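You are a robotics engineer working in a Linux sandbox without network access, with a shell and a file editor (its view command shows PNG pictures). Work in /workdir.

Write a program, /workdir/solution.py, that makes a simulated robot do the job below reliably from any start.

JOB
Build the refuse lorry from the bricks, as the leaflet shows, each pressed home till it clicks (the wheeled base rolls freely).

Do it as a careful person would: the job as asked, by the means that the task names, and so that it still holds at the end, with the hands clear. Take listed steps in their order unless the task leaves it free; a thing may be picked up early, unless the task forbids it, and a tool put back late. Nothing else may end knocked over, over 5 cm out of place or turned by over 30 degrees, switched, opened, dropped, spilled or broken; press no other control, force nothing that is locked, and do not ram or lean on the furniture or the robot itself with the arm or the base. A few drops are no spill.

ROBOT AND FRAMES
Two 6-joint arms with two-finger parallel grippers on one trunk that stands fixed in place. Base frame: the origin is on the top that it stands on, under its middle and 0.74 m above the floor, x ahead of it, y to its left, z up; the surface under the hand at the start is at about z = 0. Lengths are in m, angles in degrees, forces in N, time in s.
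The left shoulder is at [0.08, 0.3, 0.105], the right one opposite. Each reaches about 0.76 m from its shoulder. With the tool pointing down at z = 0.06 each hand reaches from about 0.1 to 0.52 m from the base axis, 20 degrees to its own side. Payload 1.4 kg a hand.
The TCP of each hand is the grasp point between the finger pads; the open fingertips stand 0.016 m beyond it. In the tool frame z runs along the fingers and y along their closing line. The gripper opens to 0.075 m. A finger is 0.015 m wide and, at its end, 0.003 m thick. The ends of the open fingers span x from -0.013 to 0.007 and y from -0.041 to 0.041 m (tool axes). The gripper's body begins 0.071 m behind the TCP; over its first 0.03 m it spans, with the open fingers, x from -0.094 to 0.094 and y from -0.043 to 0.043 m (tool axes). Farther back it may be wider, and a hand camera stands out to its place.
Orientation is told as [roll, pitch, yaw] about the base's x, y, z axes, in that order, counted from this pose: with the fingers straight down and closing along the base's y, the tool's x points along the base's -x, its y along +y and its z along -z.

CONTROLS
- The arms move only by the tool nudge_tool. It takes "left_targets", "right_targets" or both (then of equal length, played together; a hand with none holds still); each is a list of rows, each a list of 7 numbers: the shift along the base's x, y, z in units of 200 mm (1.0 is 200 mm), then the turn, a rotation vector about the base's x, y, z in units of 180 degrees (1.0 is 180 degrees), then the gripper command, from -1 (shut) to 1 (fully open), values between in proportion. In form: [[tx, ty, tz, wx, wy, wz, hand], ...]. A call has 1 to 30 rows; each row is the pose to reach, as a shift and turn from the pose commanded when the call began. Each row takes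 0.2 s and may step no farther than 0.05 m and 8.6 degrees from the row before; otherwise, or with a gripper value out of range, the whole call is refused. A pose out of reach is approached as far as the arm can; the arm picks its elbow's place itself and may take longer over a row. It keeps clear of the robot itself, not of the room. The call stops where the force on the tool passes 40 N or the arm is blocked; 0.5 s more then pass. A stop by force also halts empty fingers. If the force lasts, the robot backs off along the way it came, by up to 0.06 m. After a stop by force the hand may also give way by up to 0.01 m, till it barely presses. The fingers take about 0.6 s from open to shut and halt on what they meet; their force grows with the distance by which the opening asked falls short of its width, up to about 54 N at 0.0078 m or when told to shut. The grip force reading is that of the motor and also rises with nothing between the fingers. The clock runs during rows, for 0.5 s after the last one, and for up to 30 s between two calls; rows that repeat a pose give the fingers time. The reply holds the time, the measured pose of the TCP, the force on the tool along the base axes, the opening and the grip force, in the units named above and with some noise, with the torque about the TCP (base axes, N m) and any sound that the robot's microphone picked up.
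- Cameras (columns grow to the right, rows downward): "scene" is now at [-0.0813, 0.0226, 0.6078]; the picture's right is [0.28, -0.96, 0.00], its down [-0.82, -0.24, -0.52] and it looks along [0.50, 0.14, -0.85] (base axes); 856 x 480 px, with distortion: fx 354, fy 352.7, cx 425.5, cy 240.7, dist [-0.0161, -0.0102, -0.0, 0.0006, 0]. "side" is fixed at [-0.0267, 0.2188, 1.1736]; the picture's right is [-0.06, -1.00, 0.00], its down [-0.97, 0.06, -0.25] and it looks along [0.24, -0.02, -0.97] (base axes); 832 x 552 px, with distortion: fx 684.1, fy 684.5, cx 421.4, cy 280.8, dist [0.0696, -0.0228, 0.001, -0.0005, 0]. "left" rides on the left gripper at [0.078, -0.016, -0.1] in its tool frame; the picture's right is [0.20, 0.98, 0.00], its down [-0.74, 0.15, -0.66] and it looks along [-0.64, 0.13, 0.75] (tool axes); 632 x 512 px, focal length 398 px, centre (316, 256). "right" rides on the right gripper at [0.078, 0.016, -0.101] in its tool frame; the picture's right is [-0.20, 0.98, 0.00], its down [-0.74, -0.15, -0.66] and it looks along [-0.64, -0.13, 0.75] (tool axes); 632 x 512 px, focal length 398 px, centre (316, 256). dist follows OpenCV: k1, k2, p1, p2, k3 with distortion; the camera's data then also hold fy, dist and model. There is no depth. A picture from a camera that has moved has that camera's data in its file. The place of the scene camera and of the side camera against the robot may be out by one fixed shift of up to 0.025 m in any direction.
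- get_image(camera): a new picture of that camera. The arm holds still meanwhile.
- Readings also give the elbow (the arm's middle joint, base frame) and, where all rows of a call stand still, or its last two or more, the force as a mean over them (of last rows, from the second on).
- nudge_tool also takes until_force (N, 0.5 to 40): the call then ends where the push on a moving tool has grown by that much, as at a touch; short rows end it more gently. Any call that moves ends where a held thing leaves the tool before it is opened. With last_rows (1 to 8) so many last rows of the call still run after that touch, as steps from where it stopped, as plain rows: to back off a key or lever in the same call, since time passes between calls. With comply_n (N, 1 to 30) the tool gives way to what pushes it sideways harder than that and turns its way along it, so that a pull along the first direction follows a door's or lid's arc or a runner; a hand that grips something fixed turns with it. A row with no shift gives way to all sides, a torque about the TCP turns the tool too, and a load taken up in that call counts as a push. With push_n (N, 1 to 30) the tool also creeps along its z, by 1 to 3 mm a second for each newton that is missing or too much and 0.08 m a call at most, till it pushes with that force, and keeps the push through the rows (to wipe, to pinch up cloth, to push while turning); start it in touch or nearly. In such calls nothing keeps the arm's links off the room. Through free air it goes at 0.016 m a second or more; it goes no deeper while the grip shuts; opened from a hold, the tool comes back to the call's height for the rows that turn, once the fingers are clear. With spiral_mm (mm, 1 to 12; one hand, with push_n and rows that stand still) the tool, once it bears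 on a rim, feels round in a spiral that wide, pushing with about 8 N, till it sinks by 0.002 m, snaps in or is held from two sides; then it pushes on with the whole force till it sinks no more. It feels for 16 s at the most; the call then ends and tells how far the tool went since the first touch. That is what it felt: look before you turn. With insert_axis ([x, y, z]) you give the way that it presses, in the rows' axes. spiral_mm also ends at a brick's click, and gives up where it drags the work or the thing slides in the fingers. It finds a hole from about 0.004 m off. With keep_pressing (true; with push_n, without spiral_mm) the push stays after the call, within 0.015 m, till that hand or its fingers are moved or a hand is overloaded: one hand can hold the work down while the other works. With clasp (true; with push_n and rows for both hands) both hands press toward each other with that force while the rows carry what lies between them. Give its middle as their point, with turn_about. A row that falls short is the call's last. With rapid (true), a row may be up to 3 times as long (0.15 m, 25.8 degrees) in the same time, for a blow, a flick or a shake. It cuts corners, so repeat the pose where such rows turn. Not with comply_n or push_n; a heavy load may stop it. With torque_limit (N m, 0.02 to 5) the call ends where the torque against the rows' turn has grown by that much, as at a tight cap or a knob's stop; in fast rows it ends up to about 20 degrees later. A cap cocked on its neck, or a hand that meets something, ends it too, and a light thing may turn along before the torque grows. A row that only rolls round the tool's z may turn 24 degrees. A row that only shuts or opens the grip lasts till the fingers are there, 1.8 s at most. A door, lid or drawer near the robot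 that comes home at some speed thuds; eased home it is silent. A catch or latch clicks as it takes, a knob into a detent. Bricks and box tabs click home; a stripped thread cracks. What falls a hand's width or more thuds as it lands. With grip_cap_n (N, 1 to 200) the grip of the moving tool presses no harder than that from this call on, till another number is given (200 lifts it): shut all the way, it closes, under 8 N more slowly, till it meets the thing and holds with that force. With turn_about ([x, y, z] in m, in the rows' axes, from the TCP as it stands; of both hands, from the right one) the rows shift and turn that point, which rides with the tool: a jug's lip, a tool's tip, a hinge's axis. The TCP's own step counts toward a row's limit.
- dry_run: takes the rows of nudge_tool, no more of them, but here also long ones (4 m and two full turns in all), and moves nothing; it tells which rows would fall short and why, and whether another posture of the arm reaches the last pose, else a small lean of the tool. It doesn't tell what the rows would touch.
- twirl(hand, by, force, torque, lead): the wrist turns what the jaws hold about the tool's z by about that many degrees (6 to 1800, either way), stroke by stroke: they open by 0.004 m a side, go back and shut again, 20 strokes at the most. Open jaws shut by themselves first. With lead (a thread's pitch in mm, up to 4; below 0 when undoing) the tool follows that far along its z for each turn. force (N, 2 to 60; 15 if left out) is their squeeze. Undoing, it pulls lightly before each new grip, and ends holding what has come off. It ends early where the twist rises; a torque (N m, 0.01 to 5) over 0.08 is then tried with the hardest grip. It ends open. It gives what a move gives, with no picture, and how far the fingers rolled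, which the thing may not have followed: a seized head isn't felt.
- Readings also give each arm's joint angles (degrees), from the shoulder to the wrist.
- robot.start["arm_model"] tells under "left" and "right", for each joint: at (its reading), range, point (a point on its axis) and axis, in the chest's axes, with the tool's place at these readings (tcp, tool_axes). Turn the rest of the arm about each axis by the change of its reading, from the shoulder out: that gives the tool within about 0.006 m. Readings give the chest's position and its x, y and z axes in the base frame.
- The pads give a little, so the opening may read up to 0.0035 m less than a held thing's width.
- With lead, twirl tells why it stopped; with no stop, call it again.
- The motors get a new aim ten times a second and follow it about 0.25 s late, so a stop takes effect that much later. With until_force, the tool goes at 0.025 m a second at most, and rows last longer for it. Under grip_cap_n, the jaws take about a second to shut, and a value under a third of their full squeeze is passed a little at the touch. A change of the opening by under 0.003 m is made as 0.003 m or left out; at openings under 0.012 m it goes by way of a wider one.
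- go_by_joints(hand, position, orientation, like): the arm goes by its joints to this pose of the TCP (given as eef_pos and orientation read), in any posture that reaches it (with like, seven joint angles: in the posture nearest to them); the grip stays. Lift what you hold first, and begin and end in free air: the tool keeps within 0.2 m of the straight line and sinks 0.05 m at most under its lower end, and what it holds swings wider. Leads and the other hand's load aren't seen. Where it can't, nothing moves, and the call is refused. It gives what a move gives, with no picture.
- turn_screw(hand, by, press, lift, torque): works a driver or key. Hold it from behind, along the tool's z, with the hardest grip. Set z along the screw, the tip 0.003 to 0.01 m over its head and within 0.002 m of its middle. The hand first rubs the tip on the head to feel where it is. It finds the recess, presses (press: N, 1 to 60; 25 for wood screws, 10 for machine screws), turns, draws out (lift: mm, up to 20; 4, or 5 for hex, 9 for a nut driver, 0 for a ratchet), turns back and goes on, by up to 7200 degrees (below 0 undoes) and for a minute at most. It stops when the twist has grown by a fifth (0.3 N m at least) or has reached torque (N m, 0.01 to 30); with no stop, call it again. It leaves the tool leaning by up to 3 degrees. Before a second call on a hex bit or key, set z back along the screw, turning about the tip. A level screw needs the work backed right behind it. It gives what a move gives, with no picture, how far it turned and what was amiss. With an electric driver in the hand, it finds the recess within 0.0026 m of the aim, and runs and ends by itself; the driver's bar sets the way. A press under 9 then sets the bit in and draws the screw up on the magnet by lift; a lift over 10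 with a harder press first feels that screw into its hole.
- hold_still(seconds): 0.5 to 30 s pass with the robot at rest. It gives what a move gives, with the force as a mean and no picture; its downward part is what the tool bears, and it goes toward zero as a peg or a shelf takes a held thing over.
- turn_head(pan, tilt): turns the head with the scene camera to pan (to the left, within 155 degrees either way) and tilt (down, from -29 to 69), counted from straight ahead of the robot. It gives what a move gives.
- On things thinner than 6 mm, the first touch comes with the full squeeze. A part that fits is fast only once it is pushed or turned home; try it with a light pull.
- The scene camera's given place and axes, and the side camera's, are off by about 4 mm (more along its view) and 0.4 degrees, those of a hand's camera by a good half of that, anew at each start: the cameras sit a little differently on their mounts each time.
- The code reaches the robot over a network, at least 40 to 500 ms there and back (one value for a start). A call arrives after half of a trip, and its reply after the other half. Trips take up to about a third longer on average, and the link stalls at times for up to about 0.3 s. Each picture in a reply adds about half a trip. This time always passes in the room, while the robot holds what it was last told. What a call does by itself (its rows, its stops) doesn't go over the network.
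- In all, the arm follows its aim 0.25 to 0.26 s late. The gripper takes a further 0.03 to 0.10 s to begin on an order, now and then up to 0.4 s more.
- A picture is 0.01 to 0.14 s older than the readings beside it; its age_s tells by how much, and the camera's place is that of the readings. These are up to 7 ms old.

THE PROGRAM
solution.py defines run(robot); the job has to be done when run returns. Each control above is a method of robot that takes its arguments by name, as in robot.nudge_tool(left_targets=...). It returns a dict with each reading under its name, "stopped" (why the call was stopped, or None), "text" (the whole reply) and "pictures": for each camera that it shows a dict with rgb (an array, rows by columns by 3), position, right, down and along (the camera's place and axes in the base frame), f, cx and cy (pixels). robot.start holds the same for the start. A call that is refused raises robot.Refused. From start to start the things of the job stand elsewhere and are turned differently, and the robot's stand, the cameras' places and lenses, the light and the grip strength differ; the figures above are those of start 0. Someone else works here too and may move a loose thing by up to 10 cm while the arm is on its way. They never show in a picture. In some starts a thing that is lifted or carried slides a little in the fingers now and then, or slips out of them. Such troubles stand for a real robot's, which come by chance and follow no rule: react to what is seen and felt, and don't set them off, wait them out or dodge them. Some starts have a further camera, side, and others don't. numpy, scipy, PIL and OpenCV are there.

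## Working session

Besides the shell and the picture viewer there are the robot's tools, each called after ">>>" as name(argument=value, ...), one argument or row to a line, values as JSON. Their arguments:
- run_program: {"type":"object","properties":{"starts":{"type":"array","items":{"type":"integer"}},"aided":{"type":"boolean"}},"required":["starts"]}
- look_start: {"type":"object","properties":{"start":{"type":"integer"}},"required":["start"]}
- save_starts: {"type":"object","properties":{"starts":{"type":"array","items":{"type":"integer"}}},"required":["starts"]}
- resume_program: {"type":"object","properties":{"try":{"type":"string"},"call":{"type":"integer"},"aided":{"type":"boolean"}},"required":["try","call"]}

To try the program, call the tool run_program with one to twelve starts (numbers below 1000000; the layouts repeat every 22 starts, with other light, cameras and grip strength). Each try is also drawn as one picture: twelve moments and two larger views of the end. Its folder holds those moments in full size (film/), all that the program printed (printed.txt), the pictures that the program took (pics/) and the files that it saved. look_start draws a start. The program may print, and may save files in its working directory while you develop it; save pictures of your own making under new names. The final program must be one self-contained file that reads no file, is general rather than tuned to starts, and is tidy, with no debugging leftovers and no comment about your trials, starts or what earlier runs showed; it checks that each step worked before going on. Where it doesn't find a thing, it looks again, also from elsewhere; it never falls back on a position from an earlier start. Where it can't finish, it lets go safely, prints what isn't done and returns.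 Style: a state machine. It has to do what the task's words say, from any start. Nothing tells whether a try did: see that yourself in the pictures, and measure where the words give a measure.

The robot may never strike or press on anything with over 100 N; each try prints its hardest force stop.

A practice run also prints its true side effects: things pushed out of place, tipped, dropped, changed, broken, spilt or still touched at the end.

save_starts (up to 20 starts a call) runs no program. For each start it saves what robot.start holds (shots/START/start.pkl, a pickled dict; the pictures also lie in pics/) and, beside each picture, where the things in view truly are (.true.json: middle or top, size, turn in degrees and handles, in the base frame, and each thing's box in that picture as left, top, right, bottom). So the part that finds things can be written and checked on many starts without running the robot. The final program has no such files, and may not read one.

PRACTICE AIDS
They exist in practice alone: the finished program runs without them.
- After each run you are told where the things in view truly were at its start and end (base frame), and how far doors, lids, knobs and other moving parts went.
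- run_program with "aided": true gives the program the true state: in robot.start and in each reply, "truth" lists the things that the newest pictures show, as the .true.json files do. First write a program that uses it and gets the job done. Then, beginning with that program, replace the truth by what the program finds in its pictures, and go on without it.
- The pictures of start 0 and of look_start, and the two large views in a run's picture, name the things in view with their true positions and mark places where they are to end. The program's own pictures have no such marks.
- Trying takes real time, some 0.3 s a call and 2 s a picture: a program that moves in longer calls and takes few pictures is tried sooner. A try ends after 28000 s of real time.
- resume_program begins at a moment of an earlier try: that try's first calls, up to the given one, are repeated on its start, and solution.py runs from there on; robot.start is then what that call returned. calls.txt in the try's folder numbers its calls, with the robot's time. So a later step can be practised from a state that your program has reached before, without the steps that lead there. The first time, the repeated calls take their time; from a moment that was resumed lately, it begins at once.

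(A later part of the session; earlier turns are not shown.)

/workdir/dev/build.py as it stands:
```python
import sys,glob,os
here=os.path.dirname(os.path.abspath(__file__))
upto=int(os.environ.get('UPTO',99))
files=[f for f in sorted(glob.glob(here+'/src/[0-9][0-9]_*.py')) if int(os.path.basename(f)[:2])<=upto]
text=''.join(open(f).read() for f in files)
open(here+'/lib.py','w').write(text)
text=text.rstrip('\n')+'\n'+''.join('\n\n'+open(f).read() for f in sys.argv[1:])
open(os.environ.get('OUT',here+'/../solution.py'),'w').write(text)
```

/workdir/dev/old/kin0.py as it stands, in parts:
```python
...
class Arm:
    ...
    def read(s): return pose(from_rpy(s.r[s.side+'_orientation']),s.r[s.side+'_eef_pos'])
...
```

```bash
cd /workdir && cat dev/src/80_job.py; cat dev/draw.py dev/replay.py
```

```text
# ---------------------------------------------------------------- the job, as a state machine

class Job:
    """Each state is a method that does one step, checks it and returns the next state."""

    HOVER = STUD + 5 * MM

    def __init__(self, robot):
        self.robot, self.world = robot, World()
        self.arms = [Arm(robot, side, self.world) for side in ("left", "right")]
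        self.arms[0].other, self.arms[1].other = self.arms[::-1]
        self.scouts, self.planner, self.lorry, self.errand = None, None, None, None
        self.to_do = list(LEAFLET)
        self.site_ready = False
        self.setbacks = self.presses = 0

    def run(self):
        state = self.view_room
        while state is not None:
            try:
                state = state()
            except (Trouble, self.robot.Refused) as trouble:
                print(f"{state.__name__}: {trouble}")
                self.setbacks += 1
                state = self.recover if self.setbacks < 12 else None
        for slot in self.to_do:
            print(f"Not done: step {slot.step}, {slot.kind.name}.")

    # Getting to know the table.

    def view_room(self):
        for arm in self.arms:
            arm.follow(joint_path([arm.q, tucked(arm.q[0]), parked(arm.q[0])]))
        views = []
        for pan in (-35, 5, 45):
            self.robot.turn_head(pan=pan, tilt=52)
            views.append(View(self.robot.get_image(camera="scene")["pictures"]["scene"]))
        world = self.world
        world.room = Room(views, [arm.foot for arm in self.arms])
        bare = np.any([view.sample(~grown(~view.colours["table"], 2), world.cells) for view in views], axis=0)
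        world.unseen = np.where(bare, 0.15, 1.0) * world.room.is_open(world.cells, 8 * MM)
        self.scouts = [Scout(arm) for arm in self.arms]
        return self.search

    def search(self):
        for _ in range(60):
            if not self.world.missing():
                return self.study_base if self.planner is None else self.decide
            (gain, number), (other_gain, other_number) = (scout.best() for scout in self.scouts)
            if other_gain > 4 * gain:
                self.scouts.reverse()
                gain, number = other_gain, other_number
            if gain < 0.3:
                self.world.doubt(np.zeros(3), 2.0)
                continue
            try:
                self.scouts[0].visit(number)
            except Trouble as trouble:
                print(f"search: {trouble}")
        raise Trouble("not found: " + ", ".join(kind.name for kind in self.world.missing()))

    def study_base(self):
        """The arm nearer to the base builds; it looks at the base from all sides to learn its own errors."""
        self.lorry = next(thing for thing in self.world.things if thing.kind is BASE)
        arm = min(self.arms, key=lambda arm: np.linalg.norm(self.lorry.middle() - arm.foot))
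        arm.other.park()
        for twist, pitch, roll in ((0, -10, 0), (-50, -25, 15), (-95, -8, -15), (40, -30, -15), (95, -8, 15)):
            middle = self.lorry.middle() + DECK * UP
            R = rz(bearing(middle - arm.foot)) @ ry(pitch * DEG) @ rx(roll * DEG) @ rz(twist * DEG) @ DOWN
            q = arm.solve(pose(R, middle - R @ [-0.01, 0, 0.075]))
            if q is not None and arm.clearance(q, arm.balls(), arm.obstacles(15 * MM), Arm.FLOOR) > 0:
                arm.travel(q)
                self.world.survey(arm.look())
        self.world.room.register(self.world.things)
        self.planner = Planner(self.world, arm)
        return self.decide

    # Deciding what comes next.

    def decide(self):
        planner = self.planner
        if not self.to_do:
            return self.finish
        if self.world.missing():
            return self.search
        if self.lorry.shape is BASE.shape and abs(planner.facing(self.lorry.spot())) > np.pi / 2:
            self.lorry.put(self.lorry.place() @ flat(0, 0, np.pi), Thing.LOOSE / 10)
        if self.site_ready and not (abs(planner.facing(self.lorry.spot())) < 35 * DEG
                                    and planner.serves(self.lorry.spot(), self.to_do[:1], -5 * MM)):
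            self.site_ready, planner.site = False, None
        if not self.site_ready:
            return self.prepare_site
        planner.site = self.lorry.spot()
        self.errand = planner.fetch(self.to_do[0].kind)
        return self.reach

    def prepare_site(self):
        planner = self.planner
        if planner.site is None:
            planner.site = planner.choose_site(self.lorry, self.to_do)
        for thing in planner.in_the_way(planner.site):
            self.errand = planner.carry(thing, False)
            if self.errand is not None:
                return self.reach
        miss = flat_terms(inv(planner.site) @ self.lorry.spot())
        if np.hypot(*miss[:2]) < 15 * MM and abs(miss[2]) < 10 * DEG:
            self.site_ready = True
            return self.decide
        self.errand = planner.shift_lorry(self.lorry, planner.site)
        if self.errand is None:
            planner.site = None
            raise Trouble("the lorry can't be brought to its site")
        return self.reach

    # Taking a thing and putting it down.

    def hover_pose(self):
        arm, thing, grasp = self.errand.arm, self.errand.thing, self.errand.grasp
        hover = arm.hover_for(thing.spot() @ grasp.tool, rise_over(thing, grasp), arm.balls(grasp.opening),
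                              arm.obstacles(1.5 * MM, [thing]))
        if hover is None:
            raise Trouble(f"the way to the {thing.kind.name} is no longer free")
        return hover

    def confirm(self, arm, thing):
        """Looks again, and makes sure that the thing is still there."""
        before = thing.middle()
        self.world.survey(arm.look())
        if thing not in self.world.things or thing.last_seen != self.world.looks:
            raise Trouble(f"the {thing.kind.name} is not where it was")
        return np.linalg.norm(thing.middle() - before)

    def reach(self):
        arm, thing, grasp = self.errand.arm, self.errand.thing, self.errand.grasp
        arm.other.park()
        arm.ask_gap(grasp.opening)
        hover, goal = self.hover_pose(), thing.spot() @ grasp.tool
        try:
            arm.travel(arm.solve(hover), arm.line(hover, goal, 0.015))
        except Trouble:
            self.planner.failures.append((arm.side, goal))
            raise
        return self.reach if self.confirm(arm, thing) > 12 * MM else self.grip

    def grip(self):
        arm, thing, grasp = self.errand.arm, self.errand.thing, self.errand.grasp
        hover, goal = self.hover_pose(), thing.spot() @ grasp.tool
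        back = (hover - goal)[:3, 3] / rise_over(thing, grasp)
        poised = shift(*back * (thing.top() + 5 * MM - grasp.tips))
        arm.glide(poised @ goal, 0.008)
        if self.confirm(arm, thing) > 8 * MM:
            arm.glide(hover)
            return self.decide
        goal = thing.spot() @ grasp.tool
        note("poised", show(inv(poised @ goal) @ arm.tool()))
        for _ in range(3):
            miss = log6(inv(poised @ goal) @ arm.tool())
            if np.hypot(*miss[:2]) < 1.2 * MM:
                break
            arm.flick(arm.correction(arm.tool(), poised @ goal)[1:])
        bent = (arm.q - arm.line(poised @ goal, poised @ goal, 1)[0])
        note("trimmed", show(inv(poised @ goal) @ arm.tool()))
        low = shift(z=-3.5 * MM if grasp.tips < 3 * MM else 0) @ goal
        arm.follow([q + bent * [1, 0, 0, 0, 1, 1] for q in arm.line(poised @ goal, low, 0.005)])
        note("down", show(inv(goal) @ arm.tool()), arm.force)
        if (arm.tool() - goal)[2, 3] > 3.5 * MM:
            raise Trouble(f"the fingers did not get down beside the {thing.kind.name}")
        arm.aim = arm.aim
        arm.ask_gap(0)
        arm.send([arm.q] * 5)
        if abs(arm.gap + 1.5 * MM - grasp.width) > 2.5 * MM:
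            raise Trouble(f"the {thing.kind.name} is not properly between the fingers")
        arm.load = Load(thing, inv(arm.tool()) @ thing.place())
        arm.load.seat[1, 3] = 0
        self.world.things.remove(thing)
        arm.glide(hover, 0.012)
        fit = arm.look().load
        note("held", arm.gap, round(fit.score, 2), show(grasp.tool @ arm.load.seat @ inv(thing.rest)))
        if fit.score < 0.45:
            raise Trouble(f"the {thing.kind.name} does not show in the hand")
        return self.bring if self.errand.spot is None else self.put_down

    def put_down(self):
        arm, thing, grasp, spot = self.errand.arm, self.errand.thing, self.errand.grasp, self.errand.spot

        def way():
            goal = spot @ thing.rest @ inv(arm.load.seat)
            return goal, arm.hover_for(goal, rise_over(thing, grasp), arm.balls(grasp.opening), arm.obstacles(3 * MM))

        goal, hover = way()
        if hover is None:
            raise Trouble(f"there is no room for the {thing.kind.name}")
        arm.travel(arm.solve(hover), arm.line(hover, goal, 0.015))
        self.world.survey(arm.look())
        goal, hover = way()
        if hover is None:
            raise Trouble(f"there is no room for the {thing.kind.name}")
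        arm.follow(arm.line(arm.tool(), between(goal, hover, 0.25), 0.012)
                   + arm.line(between(goal, hover, 0.25), shift(z=-2 * MM) @ goal, 0.004))
        note("put", show(inv(goal) @ arm.tool()), arm.force)
        thing.put(arm.tool() @ arm.load.seat, Thing.LOOSE / 10)
        self.world.things.append(thing)
        arm.load = None
        arm.ask_gap(grasp.opening)
        arm.send([arm.q] * 4)
        arm.glide(hover)
        self.confirm(arm, thing)
        return self.decide

    # Building a part in.

    def slot_goal(self):
        return self.to_do[0].pose_for(self.errand.arm.load.seat)

    def clear_height(self):
        return self.lorry.top() + 14 * MM - self.to_do[0].pose[2, 3]

    def tool_at(self, height):
        return self.lorry.place() @ shift(z=height) @ self.slot_goal() @ inv(self.errand.arm.load.seat)

    def sight_both(self, roam=2 * MM, learn=True):
        """The pose of the part in the hand, in the lorry's frame, from one picture of both."""
        arm, world = self.errand.arm, self.world
        view = arm.look(self.lorry)
        fit = world.find(view, self.lorry, roam, 0 if learn else 1 * MM)
        if fit.score < 0.5:
            raise Trouble("the lorry is not where it was")
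        if learn:
            world.estimate.loosen(self.lorry.index, Thing.LOOSE / 50)
            world.absorb(view, self.lorry, fit)
        relative = inv(fit.seen) @ view.load.seen
        self.scores = round(fit.score, 2), round(view.load.score, 2), round(view.load.share, 2)
        return relative

    def bring(self):
        arm = self.errand.arm
        arm.travel(arm.line(*[self.tool_at(self.clear_height())] * 2, 1)[0])
        self.sight_both(12 * MM)
        self.presses = 0
        return self.lower

    def away_from_walls(self):
        """The level direction, in the lorry's frame, away from the parts that stand beside the slot."""
        slot = self.to_do[0]
        body = box_round(apply(slot.pose, slot.kind.shape.solids[0].corners), np.array([1, 1, -1]) * MM)
        away = np.zeros(3)
        for built in LEAFLET[:LEAFLET.index(slot)]:
            corners = apply(built.pose, built.kind.shape.solids[0].corners)
            if (corners.min(0) < body.corners.max(0)).all() and (corners.max(0) > body.corners.min(0)).all():
                away = unit((slot.pose - built.pose)[:3, 3] * ([0, 1, 0] if slot.camera_side[1] else [1, 0, 0]))
        return away

    def lower(self):
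        """Comes down to just over the studs, with the wrist bent a little to keep clear of a neighbour."""
        arm = self.errand.arm
        away = self.lorry.place()[:3, :3] @ self.away_from_walls() * 4 * MM
        part = arm.tool() @ arm.load.seat
        bend = np.r_[0, 0, 0, arm.correction(part, shift(*away) @ part)[1:]]
        start = min((inv(self.lorry.place()) @ part)[2, 3] - self.to_do[0].pose[2, 3], self.clear_height())
        path = arm.line(self.tool_at(start), self.tool_at(self.HOVER), 0.007)
        arm.follow([q + bend for q in path[:1] * 2 + path])
        arm.settle()
        return self.align

    def align(self):
        """Steers the part by sight till the shoulder alone will bring it down on its studs."""
        arm, goal = self.errand.arm, shift(z=STUD) @ self.slot_goal()
        levers = np.array([0.25, 0.18, 0.044])
        for _ in range(12):
            relative = self.sight_both()
            change = arm.correction(self.lorry.place() @ relative, self.lorry.place() @ goal)
            miss = change[1:] * levers
            note("  align", miss / MM, "h", round((relative - goal)[2, 3] / MM, 1), show(inv(goal) @ relative)[3:5], self.scores)
            if (relative - goal)[2, 3] < 1.2 * MM:
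                arm.follow([arm.q - [0, 0.7 * DEG, 0, 0, 0, 0]] * 3)
                arm.settle()
            elif np.abs(miss).max() > 0.25 * MM:
                arm.flick(change[1:] * (np.abs(miss) > 0.2 * MM))
            else:
                break
        self.stoop = change[0]
        return self.press

    def press(self):
        arm, goal = self.errand.arm, self.slot_goal()
        self.presses += 1
        q = arm.q + [0, self.stoop + 1.1 * DEG, 0, 0, 0, 0]
        point = (self.lorry.place() @ goal)[:3, 3]
        arm.send([arm.q, (arm.q + q) / 2, q, q] + [arm.leaning(q, -UP * force, point) for force in (4, 8, 8)])
        relative = self.sight_both(learn=False)
        note("  light", show(shift(*-goal[:3, 3]) @ relative @ inv(pose(goal[:3, :3]))), arm.force, self.scores)
        arm.send([arm.leaning(q, -UP * force, point) for force in (14, 20, 26, 31, 35, 35)])
        force = arm.force
        arm.send([q, arm.q - (arm.aim - q) * 0])
        relative = self.sight_both(learn=False)
        note("  hard", show(shift(*-goal[:3, 3]) @ relative @ inv(pose(goal[:3, :3]))), force, arm.force, self.scores)
        if (relative - goal)[2, 3] < 1.4 * MM:
            return self.release
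        if self.presses >= 6:
            raise Trouble(f"the {self.to_do[0].kind.name} will not go home")
        arm.follow([arm.q - [0, 1.5 * DEG, 0, 0, 0, 0]] * 3)
        arm.settle()
        return self.align

    def release(self):
        arm, slot = self.errand.arm, self.to_do[0]
        arm.load = None
        arm.ask_gap(self.errand.grasp.opening)
        arm.send([arm.q] * 4)
        self.lorry.shape = self.lorry.shape.joined(slot.kind.shape, slot.pose)
        self.world.stock[slot.kind] -= 1
        self.to_do.pop(0)
        self.setbacks = 0
        print(f"Step {slot.step}: the {slot.kind.name} is home.")
        arm.glide(shift(z=self.lorry.top() + TIP + 16 * MM - arm.tool()[2, 3]) @ arm.tool())
        self.world.estimate.loosen(self.lorry.index, Thing.LOOSE / 10)
        self.confirm(arm, self.lorry)
        return self.decide

    # Setbacks and the end.

    def recover(self):
        return None

    def finish(self):
        for arm in self.arms:
            arm.park()
        return None


def run(robot):
    Job(robot).run()
import sys,os;sys.path.insert(0,os.path.dirname(__file__))
from lib import *
import lib,json,glob,pickle
np.set_printoptions(precision=2,suppress=True,linewidth=200)
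def load(path):
    j=json.load(open(path.replace('.png','.json')))
    for k in ('position','right','down','along'): j[k]=np.array(j[k])
    j['rgb']=cv2.imread(path)[:,:,::-1].copy();return j
def overlay(v,items,scale=3,box=None,gamma=1.0):
    im=cv2.resize((255*(v.rgb/255.)**gamma).astype(np.uint8),None,fx=scale,fy=scale,interpolation=cv2.INTER_CUBIC);allp=[]
    for shape,seen in items:
        idx,_=v.visible(shape,seen);p=(v.project(apply(seen,shape.points[idx]))+0.5)*scale-0.5;allp.append(p)
        for a in p: cv2.circle(im,(int(round(a[0]*16)),int(round(a[1]*16))),10,(255,0,255),-1,cv2.LINE_AA,4)
    if box is not None and len(np.vstack(allp)):
        c=((np.vstack(allp).min(0)+np.vstack(allp).max(0))/2).astype(int);im=np.pad(im,((box[1],)*2,(box[0],)*2,(0,0)))
        im=im[c[1]+box[1]//2:c[1]+box[1]//2+box[1],c[0]+box[0]//2:c[0]+box[0]//2+box[0]]
    return im
def sheet(ims,n,path):
    ims=list(ims);h=max(i.shape[0] for i in ims);w=max(i.shape[1] for i in ims);ims=[np.pad(i,((0,h-i.shape[0]),(0,w-i.shape[1]),(0,0))) for i in ims]
    while len(ims)%n: ims.append(ims[0]*0)
    cv2.imwrite(path,np.vstack([np.hstack(ims[i:i+n]) for i in range(0,len(ims),n)])[:,:,::-1])
def show(T): return np.r_[T[:3,3]/MM,rotvec(T[:3,:3])/DEG].round(2)
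import sys,os;sys.path.insert(0,os.path.dirname(__file__));from draw import *
import time,re
def rebuild(path,verbose=False):
    D=pickle.load(open(path+'/log.pkl','rb'))
    class Rb: start=D['start']
    w=World();L,R=Arm(Rb,'left',w),Arm(Rb,'right',w);L.other,R.other=R,L;A=dict(left=L,right=R)
    w.room=Room([View(p) for p in D['heads']],[L.foot,R.foot]);w.unseen=1.0*w.room.is_open(w.cells,8*MM);views=[]
    for side,q,slack,rgb in D['log']:
        a=A[side];T=forward(q,a.foot)@a.calibration.stated_mount;p=dict(D['start']['pictures'][side]);p.update(rgb=rgb,position=T[:3,3],right=T[:3,0],down=T[:3,1],along=T[:3,2])
        class R2:
            def get_image(self,camera): return {'pictures':{camera:p}}
        a.robot=R2();a.slack=slack;v=a.look();n=set(w.things);w.survey(v);views.append(v)
        if verbose: print(side,q/DEG,'+',[t.kind.name for t in w.things if t not in n],'-',[t.kind.name for t in n if t not in w.things])
    w.room.register(w.things)
    return w,L,R,views
def truth(s):
    T=json.load(open(f'shots/{s%22}/pics/000_scene.true.json'))['things'];return T
COL=dict(green=(0,140,50),orange=(240,120,0),blue=(0,60,220),yellow=(230,200,0),dark=(30,30,30),pale=(255,255,255))
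def plan_picture(w,k=420,extra=()):
    X,Y=np.meshgrid(np.arange(0.85,-0.2,-1/k),np.arange(0.95,-0.8,-1/k),indexing='ij');P=np.dstack([X,Y,0*X]);im=np.zeros(X.shape+(3,),np.uint8)
    for v in w.room.views:
        x=np.dstack([v.sample(v.rgb[...,c],P) for c in range(3)]);im=np.where(x.sum(2,keepdims=True)>0,x,im).astype(np.uint8)
    px=lambda p:(np.c_[(0.95-p[:,1])*k,(0.85-p[:,0])*k]).astype(np.int32)
    for s in w.room.fixtures+w.room.plates: cv2.polylines(im,[cv2.convexHull(px(s.corners))],True,(255,0,0),1)
    for t in w.things:
        for s in t.bulk(): cv2.polylines(im,[cv2.convexHull(px(s.corners))],True,(255,0,255),1)
    return im
if __name__=='__main__':
    ims=[]
    for path in sys.argv[1:]:
        w,L,R,views=rebuild(path);s=int(re.search(r'start(\d+)',path)[1]);E=[]
        for t in truth(s):
            x=min(w.things,key=lambda x:np.linalg.norm(x.middle()[:2]-t['centre'][:2]));e=(x.middle()[:2]-t['centre'][:2])/MM;E.append(np.linalg.norm(e))
            if E[-1]>6: print('  ',t['name'],x.kind.name,e)
        print(path,len(w.things),'err',np.mean(E).round(1),np.max(E).round(1))
        for a in(L,R): print('  ',w.estimate.mean[a.calibration.index[:15]]/DEG,w.estimate.mean[a.calibration.index[15:21]]/MM)
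        ims.append(plan_picture(w))
    sheet(ims,2,'dev/t.png')
```

```bash
cd /workdir && python3 dev/build.py dev/debug.py && python3 -c "import ast;ast.parse(open('solution.py').read())"
```

```text
(no output)
```

>>> run_program(
  starts=[9],
)

```text
start 9: the program crashed; ended at 0 s after 0 calls; force stops 0; side effects: none; picture: runs/025_start9/film.png
truly, at the start (base frame, m): dark grey wheeled base middle [0.329, 0.262, 0.018], turned 81.0 degrees; green two-by-four brick middle [0.318, 0.416, 0.012], turned -102.0 degrees; green two-by-four brick middle [0.42, -0.027, 0.012], turned -99.0 degrees; black two-by-four building plate middle [0.47, -0.139, 0.005], turned -14.0 degrees; black two-by-four building plate middle [0.12, -0.053, 0.005], turned 154.0 degrees; orange two-by-four brick middle [0.42, 0.158, 0.012], turned -5.0 degrees; white two-by-four building plate middle [0.218, 0.646, 0.005], turned -152.0 degrees; white two-by-four building plate middle [0.445, 0.546, 0.005], turned -179.0 degrees; green two-by-four brick middle [0.369, 0.681, 0.012], turned 104.0 degrees; green two-by-four brick middle [0.24, 0.519, 0.012], turned -40.0 degrees; green two-by-four sloped brick middle [0.265, -0.027, 0.012], turned -60.0 degrees; green two-by-four brick middle [0.413, 0.091, 0.012], turned 43.0 degrees; orange one-by-four brick middle [0.425, 0.469, 0.012], turned -150.0 degrees; orange one-by-four brick middle [0.232, 0.286, 0.012], turned 129.0 degrees; white one-by-four window frame middle [0.213, 0.362, 0.021], turned -43.0 degrees; grey two-by-four building tile middle [0.45, 0.345, 0.003], turned -138.0 degrees
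truly, at the end (base frame, m): dark grey wheeled base middle [0.329, 0.262, 0.018], turned 81.0 degrees; green two-by-four brick middle [0.318, 0.416, 0.012], turned -102.0 degrees; green two-by-four brick middle [0.42, -0.027, 0.012], turned -99.0 degrees; black two-by-four building plate middle [0.47, -0.139, 0.005], turned -14.0 degrees; black two-by-four building plate middle [0.12, -0.053, 0.005], turned 154.0 degrees; orange two-by-four brick middle [0.42, 0.158, 0.012], turned -5.0 degrees; white two-by-four building plate middle [0.218, 0.646, 0.005], turned -152.0 degrees; white two-by-four building plate middle [0.445, 0.546, 0.005], turned -179.0 degrees; green two-by-four brick middle [0.369, 0.681, 0.012], turned 104.0 degrees; green two-by-four brick middle [0.24, 0.519, 0.012], turned -40.0 degrees; green two-by-four sloped brick middle [0.265, -0.027, 0.012], turned -60.0 degrees; green two-by-four brick middle [0.413, 0.091, 0.012], turned 43.0 degrees; orange one-by-four brick middle [0.425, 0.469, 0.012], turned -150.0 degrees; orange one-by-four brick middle [0.232, 0.286, 0.012], turned 129.0 degrees; white one-by-four window frame middle [0.213, 0.362, 0.021], turned -43.0 degrees; grey two-by-four building tile middle [0.45, 0.345, 0.003], turned -138.0 degrees
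Traceback (most recent call last):
  File "solution.py", line 1861, in run
    j=Job(_Counted(robot));j.run();_print('placed',20-len(j.to_do),'cpu',round(time.process_time()))
                           ~~~~~^^
  File "solution.py", line 1516, in run
    state = state()
  File "solution.py", line 1843, in g
    note('>',name,round(time.process_time()),*((e.arm.side,e.thing.kind.name,flat_terms(e.thing.spot())*[1,1,1/DEG],'tilt',round(np.arccos(-e.grasp.tool[2,2])/DEG),'w',e.grasp.width,'to',None if e.spot is None else flat_terms(e.spot)*[1,1,1/DEG]) if name=='reach' else ()))
    ~~~~^^^^^^^^^^^^^^^^^^^^^^^^^^^^^^^^^^^^^^^^^^^^^^^^^^^^^^^^^^^^^^^^^^^^^^^^^^^^^^^^^^^^^^^^^^^^^^^^^^^^^^^^^^^^^^^^^^^^^^^^^^^^^^^^^^^^^^^^^^^^^^^^^^^^^^^^^^^^^^^^^^^^^^^^^^^^^^^^^^^^^^^^^^^^^^^^^^^^^^^^^^^^^^^^^^^^^^^^^^^^^^^^^^^^^^^^^^^^^^^^^^^^^^^^^^^^^^^^^^^^^^^^^
  File "solution.py", line 1834, in note
    def note(*a): print(f'[{_calls[0]}]',*a,file=_log,flush=True)
                  ~~~~~^^^^^^^^^^^^^^^^^^^^^^^^^^^^^^^^^^^^^^^^^^
TypeError: print() got an unexpected keyword argument 'file'
```

```bash
cd /workdir && sed -i "s/^def note(\*a): print(/_print=print\ndef note(*a): _print(/; " dev/debug.py && python3 - <<'E'
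s=open('dev/debug.py').read()
s=s.replace("flush=True)\n_print=print\n","flush=True)\n")
open('dev/debug.py','w').write(s)
E
head -12 dev/debug.py; python3 dev/build.py dev/debug.py
```

```text
import pickle,time
np.set_printoptions(precision=2,suppress=True,linewidth=200,legacy='1.25')
def show(T): return np.r_[T[:3,3]/MM,rotvec(T[:3,:3])/DEG].round(1)
_log=open('notes.txt','w');_calls=[0]
_print=print
def note(*a): _print(f'[{_calls[0]}]',*a,file=_log,flush=True)
def print(*a):
    note('##',*a)
    if not str(a[0]).startswith('Step'): _print(*a)
def _wrap(name):
    f=getattr(Job,name)
    def g(self):
```

>>> run_program(
  starts=[9],
)

```text
start 9: the program ran to its end; ended at 3781 s after 2678 calls; force stops 0; side effects: none; picture: runs/026_start9/film.png
truly, at the start (base frame, m): dark grey wheeled base middle [0.329, 0.262, 0.018], turned 81.0 degrees; green two-by-four brick middle [0.318, 0.416, 0.012], turned -102.0 degrees; green two-by-four brick middle [0.42, -0.027, 0.012], turned -99.0 degrees; black two-by-four building plate middle [0.47, -0.139, 0.005], turned -14.0 degrees; black two-by-four building plate middle [0.12, -0.053, 0.005], turned 154.0 degrees; orange two-by-four brick middle [0.42, 0.158, 0.012], turned -5.0 degrees; white two-by-four building plate middle [0.218, 0.646, 0.005], turned -152.0 degrees; white two-by-four building plate middle [0.445, 0.546, 0.005], turned -179.0 degrees; green two-by-four brick middle [0.369, 0.681, 0.012], turned 104.0 degrees; green two-by-four brick middle [0.24, 0.519, 0.012], turned -40.0 degrees; green two-by-four sloped brick middle [0.265, -0.027, 0.012], turned -60.0 degrees; green two-by-four brick middle [0.413, 0.091, 0.012], turned 43.0 degrees; orange one-by-four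 brick middle [0.425, 0.469, 0.012], turned -150.0 degrees; orange one-by-four brick middle [0.232, 0.286, 0.012], turned 129.0 degrees; white one-by-four window frame middle [0.213, 0.362, 0.021], turned -43.0 degrees; grey two-by-four building tile middle [0.45, 0.345, 0.003], turned -138.0 degrees
truly, at the end (base frame, m): dark grey wheeled base middle [0.057, 0.599, 0.018], turned -180.0 degrees; green two-by-four brick middle [0.057, 0.615, 0.045], turned 0.0 degrees; green two-by-four brick middle [0.42, -0.027, 0.012], turned -99.0 degrees; black two-by-four building plate middle [0.247, 0.061, 0.005], turned -28.0 degrees; black two-by-four building plate middle [0.15, 0.0, 0.005], turned 163.0 degrees; orange two-by-four brick middle [0.42, 0.158, 0.012], turned -5.0 degrees; white two-by-four building plate middle [0.218, 0.646, 0.005], turned -152.0 degrees; white two-by-four building plate middle [0.445, 0.546, 0.005], turned -179.0 degrees; green two-by-four brick middle [0.369, 0.681, 0.012], turned 104.0 degrees; green two-by-four brick middle [0.057, 0.583, 0.044], turned 0.0 degrees; green two-by-four sloped brick middle [0.265, -0.027, 0.012], turned -60.0 degrees; green two-by-four brick middle [0.413, 0.091, 0.012], turned 43.0 degrees; orange one-by-four brick middle [0.425, 0.469, 0.012], turned -150.0 degrees; orange one-by-four brick middle [0.232, 0.286, 0.012], turned 129.0 degrees; white one-by-four window frame middle [0.213, 0.362, 0.021], turned -43.0 degrees; grey two-by-four building tile middle [0.45, 0.345, 0.003], turned -138.0 degrees
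grip: the fingers did not get down beside the black plate
Not done: step 3, black plate.
Not done: step 3, black plate.
Not done: step 4, orange 2x4 brick.
Not done: step 4, white plate.
Not done: step 4, white plate.
Not done: step 5, green 2x4 brick.
Not done: step 5, green 2x4 brick.
Not done: step 6, green sloped brick.
Not done: step 6, green 2x4 brick.
Not done: step 7, orange 1x4 brick.
Not done: step 7, orange 1x4 brick.
Not done: step 7, window frame.
Not done: step 8, grey tile.
Not done: step 8, orange plate.
Not done: step 9, blue 2x2 brick.
Not done: step 9, blue 2x2 brick.
Not done: step 10, yellow tile.
Not done: step 10, yellow round brick.
placed 2 cpu 752
```

```bash
cd /workdir; wc -l runs/026_start9/notes.txt; head -150 runs/026_start9/notes.txt | cut -c1-170
```

```text
1514 runs/026_start9/notes.txt
[0] > view_room 0
[8] > search 2
[42] > study_base 7
[55] > decide 10
[55] > prepare_site 10
[55] > reach 11 left wheeled base [  0.33   0.26 -98.3 ] tilt 0 w 0.064 to [0.06 0.6  0.  ]
[58] > grip 11
[60] poised [ 0.6 -1.2  0.7  0.2  0.2  0. ]
[61] trimmed [ 0.  -0.4  0.9 -0.1 -0.2  0.1]
[62] down [-0.3 -1.8 -0.2  0.4 -0.   0.1] [-0.5 -0.1  2.1]
[65] held 0.0627 0.81 [-0.1 -0.6 -0.4 -0.3 -0.4  0. ]
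[65] > put_down 12
[68] put [ 2.1 -2.6 -7.1  0.5  1.3 -0.8] [ 0.2 -1.1 10.1]
[71] > decide 12
[71] > prepare_site 12
[71] > decide 12
[71] > reach 12 left green 2x4 brick [  0.24   0.52 139.58] tilt 0 w 0.064 to None
[73] > grip 12
[75] poised [ 0.8 -0.4 -0.1  0.2  0.5 -0.1]
[75] trimmed [ 0.8 -0.4 -0.1  0.2  0.5 -0.1]
[76] down [ 0.6 -0.7 -0.2  0.3  0.2  0.1] [-0.2  0.3  1.4]
[79] held 0.0627 0.81 [-0.2  0.5  0.1  0.2 -1.1 -0. ]
[79] > bring 12
[81] > lower 13
[83] > align 13
[84]   align [-3.68  0.75 -0.22] h 3.2 [ 0.5 -0.1] (0.53, 0.8, 0.91)
[86]   align [-2.45  0.84  0.16] h 2.4 [ 0.4 -0.2] (0.54, 0.84, 0.91)
[88]   align [-0.6   1.23  0.13] h 0.7 [ 0.4 -0.4] (0.66, 0.83, 0.91)
[91]   align [-0.32  1.37  0.15] h 1.5 [ 0.2 -0.3] (0.71, 0.82, 0.91)
[93]   align [-0.25  0.48  0.16] h 1.4 [ 0.1 -0.5] (0.73, 0.83, 0.91)
[95]   align [-0.15  0.06  0.17] h 1.4 [ 0.1 -0.6] (0.72, 0.83, 0.91)
[95] > press 13
[97]   light [ 0.2  0.1  3.2 -0.3 -0.1  0. ] [-1.  -0.8  7.5] (0.8, 0.82, 0.91)
[100]   hard [ 0.2  0.2 -0.1 -0.7 -0.  -0. ] [-0.7 -0.5 31.5] [-0.7  0.1  5.7] (0.84, 0.79, 0.91)
[100] > release 13
[101] ## Step 2: the green 2x4 brick is home.
[103] > decide 13
[103] > reach 13 left green 2x4 brick [ 0.32  0.41 77.89] tilt 0 w 0.064 to None
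[105] > grip 14
[107] poised [-0.  -1.3 -1.3 -0.2 -0.3 -0.2]
[108] trimmed [-0.4 -1.1 -1.8 -0.3 -0.3  0.2]
[109] down [-0.9 -1.6 -0.9 -0.1  0.   0.2] [0.  1.3 1.3]
[112] held 0.0624 0.83 [-0.4  1.6 -3.8  0.4  0.2  0.1]
[112] > bring 14
[114] > lower 14
[116] > align 14
[117]   align [0.96 1.57 0.02] h 1.5 [-0.5  1. ] (0.78, 0.86, 0.78)
[119]   align [-1.04  0.44 -0.16] h 3.0 [-0.4  0.2] (0.64, 0.86, 0.77)
[121]   align [-0.63 -0.04 -0.17] h 3.2 [-0.5 -0.1] (0.62, 0.86, 0.76)
[123]   align [ 0.44  0.23 -0.1 ] h 1.5 [-0.4  0.6] (0.81, 0.86, 0.76)
[125]   align [ 0.26 -0.1  -0.08] h 1.4 [-0.3  0.5] (0.81, 0.86, 0.77)
[127]   align [ 0.   -0.08 -0.08] h 1.4 [-0.2  0.5] (0.81, 0.86, 0.76)
[127] > press 15
[129]   light [-0.1  0.2  3.3 -0.1 -0.7  0. ] [ 0.2 -0.1  8.4] (0.85, 0.86, 0.75)
[132]   hard [-0.1  0.3  0.5 -0.5 -0.7  0.1] [-0.6 -1.4 30.9] [0.7 2.4 5.8] (0.84, 0.87, 0.75)
[132] > release 15
[133] ## Step 2: the green 2x4 brick is home.
[135] > decide 15
[135] > reach 15 right black plate [  0.12  -0.06 155.26] tilt 16 w 0.064 to [  0.16  -0.   131.57]
[139] > grip 15
[141] poised [ 2.9  0.9  1.7  0.3  0.6 -0.1]
[142] trimmed [-0.7 -0.1  2.6  0.9 -0.3  0.3]
[143] down [ 2.7 -0.5 -2.3  0.9  0.2  0.3] [1.3 1.3 6.7]
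[146] held 0.0627 0.71 [-3.  -3.1 -2.2 -0.4 -0.1  0.1]
[146] > put_down 16
[150] put [ 1.7 -1.1  1.5  0.3  0.  -0.1] [1.7 0.1 3.7]
[153] > decide 16
[153] > reach 21 right black plate [  0.16  -0.   131.79] tilt 0 w 0.064 to [  0.15  -0.   164.18]
[157] > grip 22
[159] poised [ 3.8 -0.5  0.9  0.4  0.5  0. ]
[160] trimmed [-0.5  0.5  1.3  0.2 -0.6 -0.2]
[161] down [ 1.7 -0.2 -1.   0.5  0.1 -0.2] [ 1.3 -0.5  7.7]
[164] held 0.0627 0.61 [-3.3 -1.4 -0.3  0.7 -0.1 -0.3]
[164] > put_down 22
[168] put [ 2.9 -0.4 -0.3 -0.2  0.4  0.6] [1.1 0.1 6.7]
[171] > decide 22
[171] > reach 27 right black plate [  0.14  -0.   163.86] tilt 0 w 0.064 to [  0.15  -0.   164.18]
[174] > grip 27
[176] poised [ 2.2  1.5 -0.5  0.2  0.5 -0. ]
[178] trimmed [-0.8 -0.2 -0.6  0.5 -0.1  0.1]
[179] down [ 2.5  0.3 -0.8  0.4  0.5  0.1] [1.1 1.  6.3]
[182] held 0.0627 0.67 [-1.4 -3.1 -0.1 -0.7  0.1 -0.2]
[182] > put_down 27
[186] put [ 2.  -0.7 -0.4 -0.   0.4  0.2] [0.1 1.1 5.4]
[189] > decide 27
[189] > reach 32 right black plate [  0.14  -0.   164.09] tilt 0 w 0.064 to [  0.15  -0.   164.18]
[192] > grip 32
[194] poised [ 2.5  1.3 -1.   0.1  0.7 -0.3]
[195] trimmed [ 0.  -0.9 -1.4  0.4  0.3  0.2]
[196] down [ 1.7 -1.1 -0.8  0.4  0.5  0.2] [0.4 0.7 7.5]
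[199] held 0.0627 0.63 [-1.1 -3.1 -0.2 -0.9  0.1 -0.3]
[199] > put_down 32
[203] put [ 0.5 -0.7 -0.4  0.1  0.5  0. ] [0.  0.5 4.5]
[206] > decide 33
[206] > reach 38 right black plate [  0.14  -0.   164.23] tilt 0 w 0.064 to [  0.15  -0.   164.18]
[209] > grip 38
[211] poised [ 3.   1.4 -0.2  0.1  0.4 -0.1]
[214] trimmed [ 0.  -0.2 -0.7  0.5 -0.  -0. ]
[215] down [ 1.1  0.4 -1.   0.5  0.5 -0. ] [0.7 0.6 7.1]
[218] held 0.0627 0.62 [-1.1 -2.6  0.2 -0.8  0.2 -0.2]
[218] > put_down 38
[222] put [ 1.2 -1.1 -0.6 -0.   0.3 -0. ] [-0.8  0.8  4.4]
[225] > decide 38
[225] > reach 43 right black plate [  0.14  -0.   164.12] tilt 0 w 0.064 to [  0.15  -0.   164.18]
[228] > grip 43
[230] poised [ 2.8  1.4 -0.5  0.   0.3 -0.1]
[232] trimmed [-0.9 -0.3 -0.3  0.8 -0.3  0.1]
[233] down [ 1.4  0.3 -1.1  0.8  0.3  0.1] [ 0.9 -0.4  6.3]
[236] held 0.0627 0.66 [-1.  -1.9 -0.6 -0.7 -0.7  0. ]
[236] > put_down 43
[240] put [ 1.4 -0.4 -0.2 -0.2  0.2 -0. ] [-0.7 -0.1  4.7]
[243] > decide 44
[243] > reach 49 right black plate [  0.14  -0.   164.31] tilt 0 w 0.064 to [  0.15  -0.   164.18]
[246] > grip 49
[248] poised [1.9 0.7 0.5 0.2 0.6 0. ]
[249] trimmed [-0.5 -1.   1.2  0.3 -0.   0.1]
[250] down [ 2.6 -1.7 -0.6  0.2  0.3  0.2] [0.8 0.3 7.1]
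[253] held 0.0627 0.66 [-1.  -3.2  0.  -0.5  0.1 -0. ]
[253] > put_down 49
[257] put [ 0.5  0.5 -0.3 -0.1  0.2 -0.1] [-0.3  0.9  6. ]
[260] > decide 49
[260] > reach 55 right black plate [  0.14  -0.   164.32] tilt 0 w 0.064 to [  0.15  -0.   164.18]
[263] > grip 55
[265] poised [ 2.4 -0.2 -0.6  0.1  0.5  0.2]
[266] trimmed [-0.5  0.4 -0.8 -0.  -0.  -0. ]
[267] down [ 1.3 -0.1 -0.2 -0.1  0.3  0.1] [0.9 0.6 6.5]
[270] held 0.0627 0.64 [-1.  -2.4  0.  -0.8  0.4 -0. ]
[270] > put_down 55
[274] put [ 1.1  0.7 -0.4 -0.1  0.5 -0. ] [0.3 0.7 5.1]
[277] > decide 55
[277] > reach 61 right black plate [  0.14  -0.   164.05] tilt 0 w 0.064 to [  0.15  -0.   164.18]
[280] > grip 61
[282] poised [ 2.1  0.8  1.3 -0.   0.6 -0.2]
[285] trimmed [ 0.5 -0.3  0.6  0.1  0.4  0. ]
[286] down [ 1.1  0.3 -0.8  0.   0.4  0.1] [ 0.8 -0.3  6.6]
[289] held 0.0627 0.64 [-1.  -1.9 -0.3 -0.7  0.1  0.2]
[289] > put_down 61
[293] put [ 0.1  0.9 -0.3 -0.1  0.4 -0.1] [-0.2  0.8  4.7]
[296] > decide 61
[296] > reach 67 right black plate [  0.14  -0.   164.29] tilt 0 w 0.064 to [  0.15  -0.   164.18]
[299] > grip 67
[301] poised [ 2.4  2.2  0.5  0.1  0.7 -0. ]
[304] trimmed [ 0.2 -0.7  0.3  0.9  0.3  0. ]
[305] down [ 3.2 -0.3 -0.9  0.9  0.5  0. ] [1.3 1.  7.2]
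[308] held 0.0627 0.63 [-0.9 -4.  -0.4 -0.7 -0.3 -0.1]
[308] > put_down 67
[312] put [ 1.2 -0.2 -0.2 -0.   0.1 -0.1] [-1.3  0.1  3.7]
[315] > decide 67
[315] > reach 72 right black plate [  0.47  -0.14 166.18] tilt 16 w 0.064 to [  0.33   0.13 148.65]
[317] > grip 72
```

```bash
cd /workdir && grep -n "reach" runs/026_start9/notes.txt | cut -c1-130 | sed -n '14,22p;140,160p'; tail -30 runs/026_start9/notes.txt | head -12| cut -c1-170; ls runs/026_start9; ls runs/026_start9/pics | wc -l; du -sh runs/026_start9; df -h /workdir | tail -1
```

```text
149:[315] > reach 72 right black plate [  0.47  -0.14 166.18] tilt 16 w 0.064 to [  0.33   0.13 148.65]
158:[332] > reach 78 right black plate [  0.32   0.13 148.53] tilt 16 w 0.064 to [  0.25   0.06 152.18]
167:[349] > reach 83 right black plate [  0.25   0.06 152.73] tilt 0 w 0.064 to [  0.25   0.06 152.18]
176:[365] > reach 87 right black plate [  0.25   0.06 152.31] tilt 0 w 0.064 to [  0.25   0.06 152.18]
185:[382] > reach 91 right black plate [  0.25   0.06 152.1 ] tilt 0 w 0.064 to [  0.25   0.06 152.18]
194:[398] > reach 95 right black plate [  0.25   0.06 151.92] tilt 0 w 0.064 to [  0.25   0.06 152.18]
203:[413] > reach 100 right black plate [  0.25   0.06 152.15] tilt 0 w 0.064 to [  0.25   0.06 152.18]
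212:[430] > reach 104 right black plate [  0.25   0.06 152.07] tilt 0 w 0.064 to [  0.25   0.06 152.18]
221:[445] > reach 108 right black plate [  0.25   0.06 152.32] tilt 0 w 0.064 to [  0.25   0.06 152.18]
1283:[2304] > reach 646 right black plate [  0.25   0.06 152.11] tilt 0 w 0.064 to [  0.25   0.06 152.18]
1292:[2320] > reach 651 right black plate [  0.25   0.06 152.42] tilt 0 w 0.064 to [  0.25   0.06 152.18]
1301:[2335] > reach 656 right black plate [  0.25   0.06 152.49] tilt 0 w 0.064 to [  0.25   0.06 152.18]
1310:[2352] > reach 660 right black plate [  0.25   0.06 152.56] tilt 0 w 0.064 to [  0.25   0.06 152.18]
1319:[2368] > reach 665 right black plate [  0.25   0.06 152.01] tilt 0 w 0.064 to [  0.25   0.06 152.18]
1328:[2384] > reach 670 right black plate [  0.25   0.06 152.29] tilt 0 w 0.064 to [  0.25   0.06 152.18]
1337:[2400] > reach 674 right black plate [  0.25   0.06 151.72] tilt 0 w 0.064 to [  0.25   0.06 152.18]
1346:[2416] > reach 678 right black plate [  0.25   0.06 152.4 ] tilt 0 w 0.064 to [  0.25   0.06 152.18]
1355:[2433] > reach 683 right black plate [  0.25   0.06 152.39] tilt 0 w 0.064 to [  0.25   0.06 152.18]
1364:[2449] > reach 687 right black plate [  0.25   0.06 152.58] tilt 0 w 0.064 to [  0.25   0.06 152.18]
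1373:[2465] > reach 692 right black plate [  0.25   0.06 152.25] tilt 0 w 0.064 to [  0.25   0.06 152.18]
1382:[2480] > reach 696 right black plate [  0.25   0.06 152.2 ] tilt 0 w 0.064 to [  0.25   0.06 152.18]
1391:[2495] > reach 701 right black plate [  0.25   0.06 152.22] tilt 0 w 0.064 to [  0.25   0.06 152.18]
1400:[2510] > reach 705 right black plate [  0.24   0.06 152.47] tilt 0 w 0.064 to [  0.25   0.06 152.18]
1409:[2525] > reach 710 right black plate [  0.24   0.06 152.84] tilt 0 w 0.064 to [  0.25   0.06 152.18]
1418:[2542] > reach 714 right black plate [  0.25   0.06 152.35] tilt 0 w 0.064 to [  0.25   0.06 152.18]
1427:[2559] > reach 719 right black plate [  0.25   0.06 152.12] tilt 0 w 0.064 to [  0.25   0.06 152.18]
1436:[2574] > reach 723 right black plate [  0.25   0.06 152.3 ] tilt 0 w 0.064 to [  0.25   0.06 152.18]
1445:[2589] > reach 728 right black plate [  0.25   0.06 152.32] tilt 0 w 0.064 to [  0.25   0.06 152.18]
1454:[2606] > reach 733 right black plate [  0.25   0.06 152.38] tilt 0 w 0.064 to [  0.25   0.06 152.18]
1463:[2621] > reach 737 right black plate [  0.25   0.06 152.58] tilt 0 w 0.064 to [  0.25   0.06 152.18]
[2662] down [ 2.7 -0.2 -2.9  1.  -0.2 -0.2] [ 0.  -1.2  5.3]
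[2665] held 0.0627 0.66 [-0.9 -3.2 -2.8  0.7 -0.7 -0.1]
[2665] > put_down 747
[2668] put [ 1.3  0.6 -0.3 -0.  -0.4 -0.1] [-0.6 -0.5  2.5]
[2671] > decide 747
[2671] > reach 751 right black plate [  0.25   0.06 152.44] tilt 0 w 0.064 to [  0.25   0.06 152.18]
[2673] > grip 751
[2675] poised [ 3.4  2.5 -2.1  0.2 -0.1 -0.1]
[2677] trimmed [ 0.3  0.7  2.7  1.4 -0.9 -0. ]
[2678] down [ 2.7  0.8 -3.6  1.4 -0.2 -0. ] [1.7 2.6 7.1]
[2678] ## grip: the fingers did not get down beside the black plate
[2678] > recover 752
calls.txt
film
film.png
map.pkl
notes.txt
pics
printed.txt
solution.py
1708
347M	runs/026_start9
/dev/vda        252G  2.7G   79G   4% /
```

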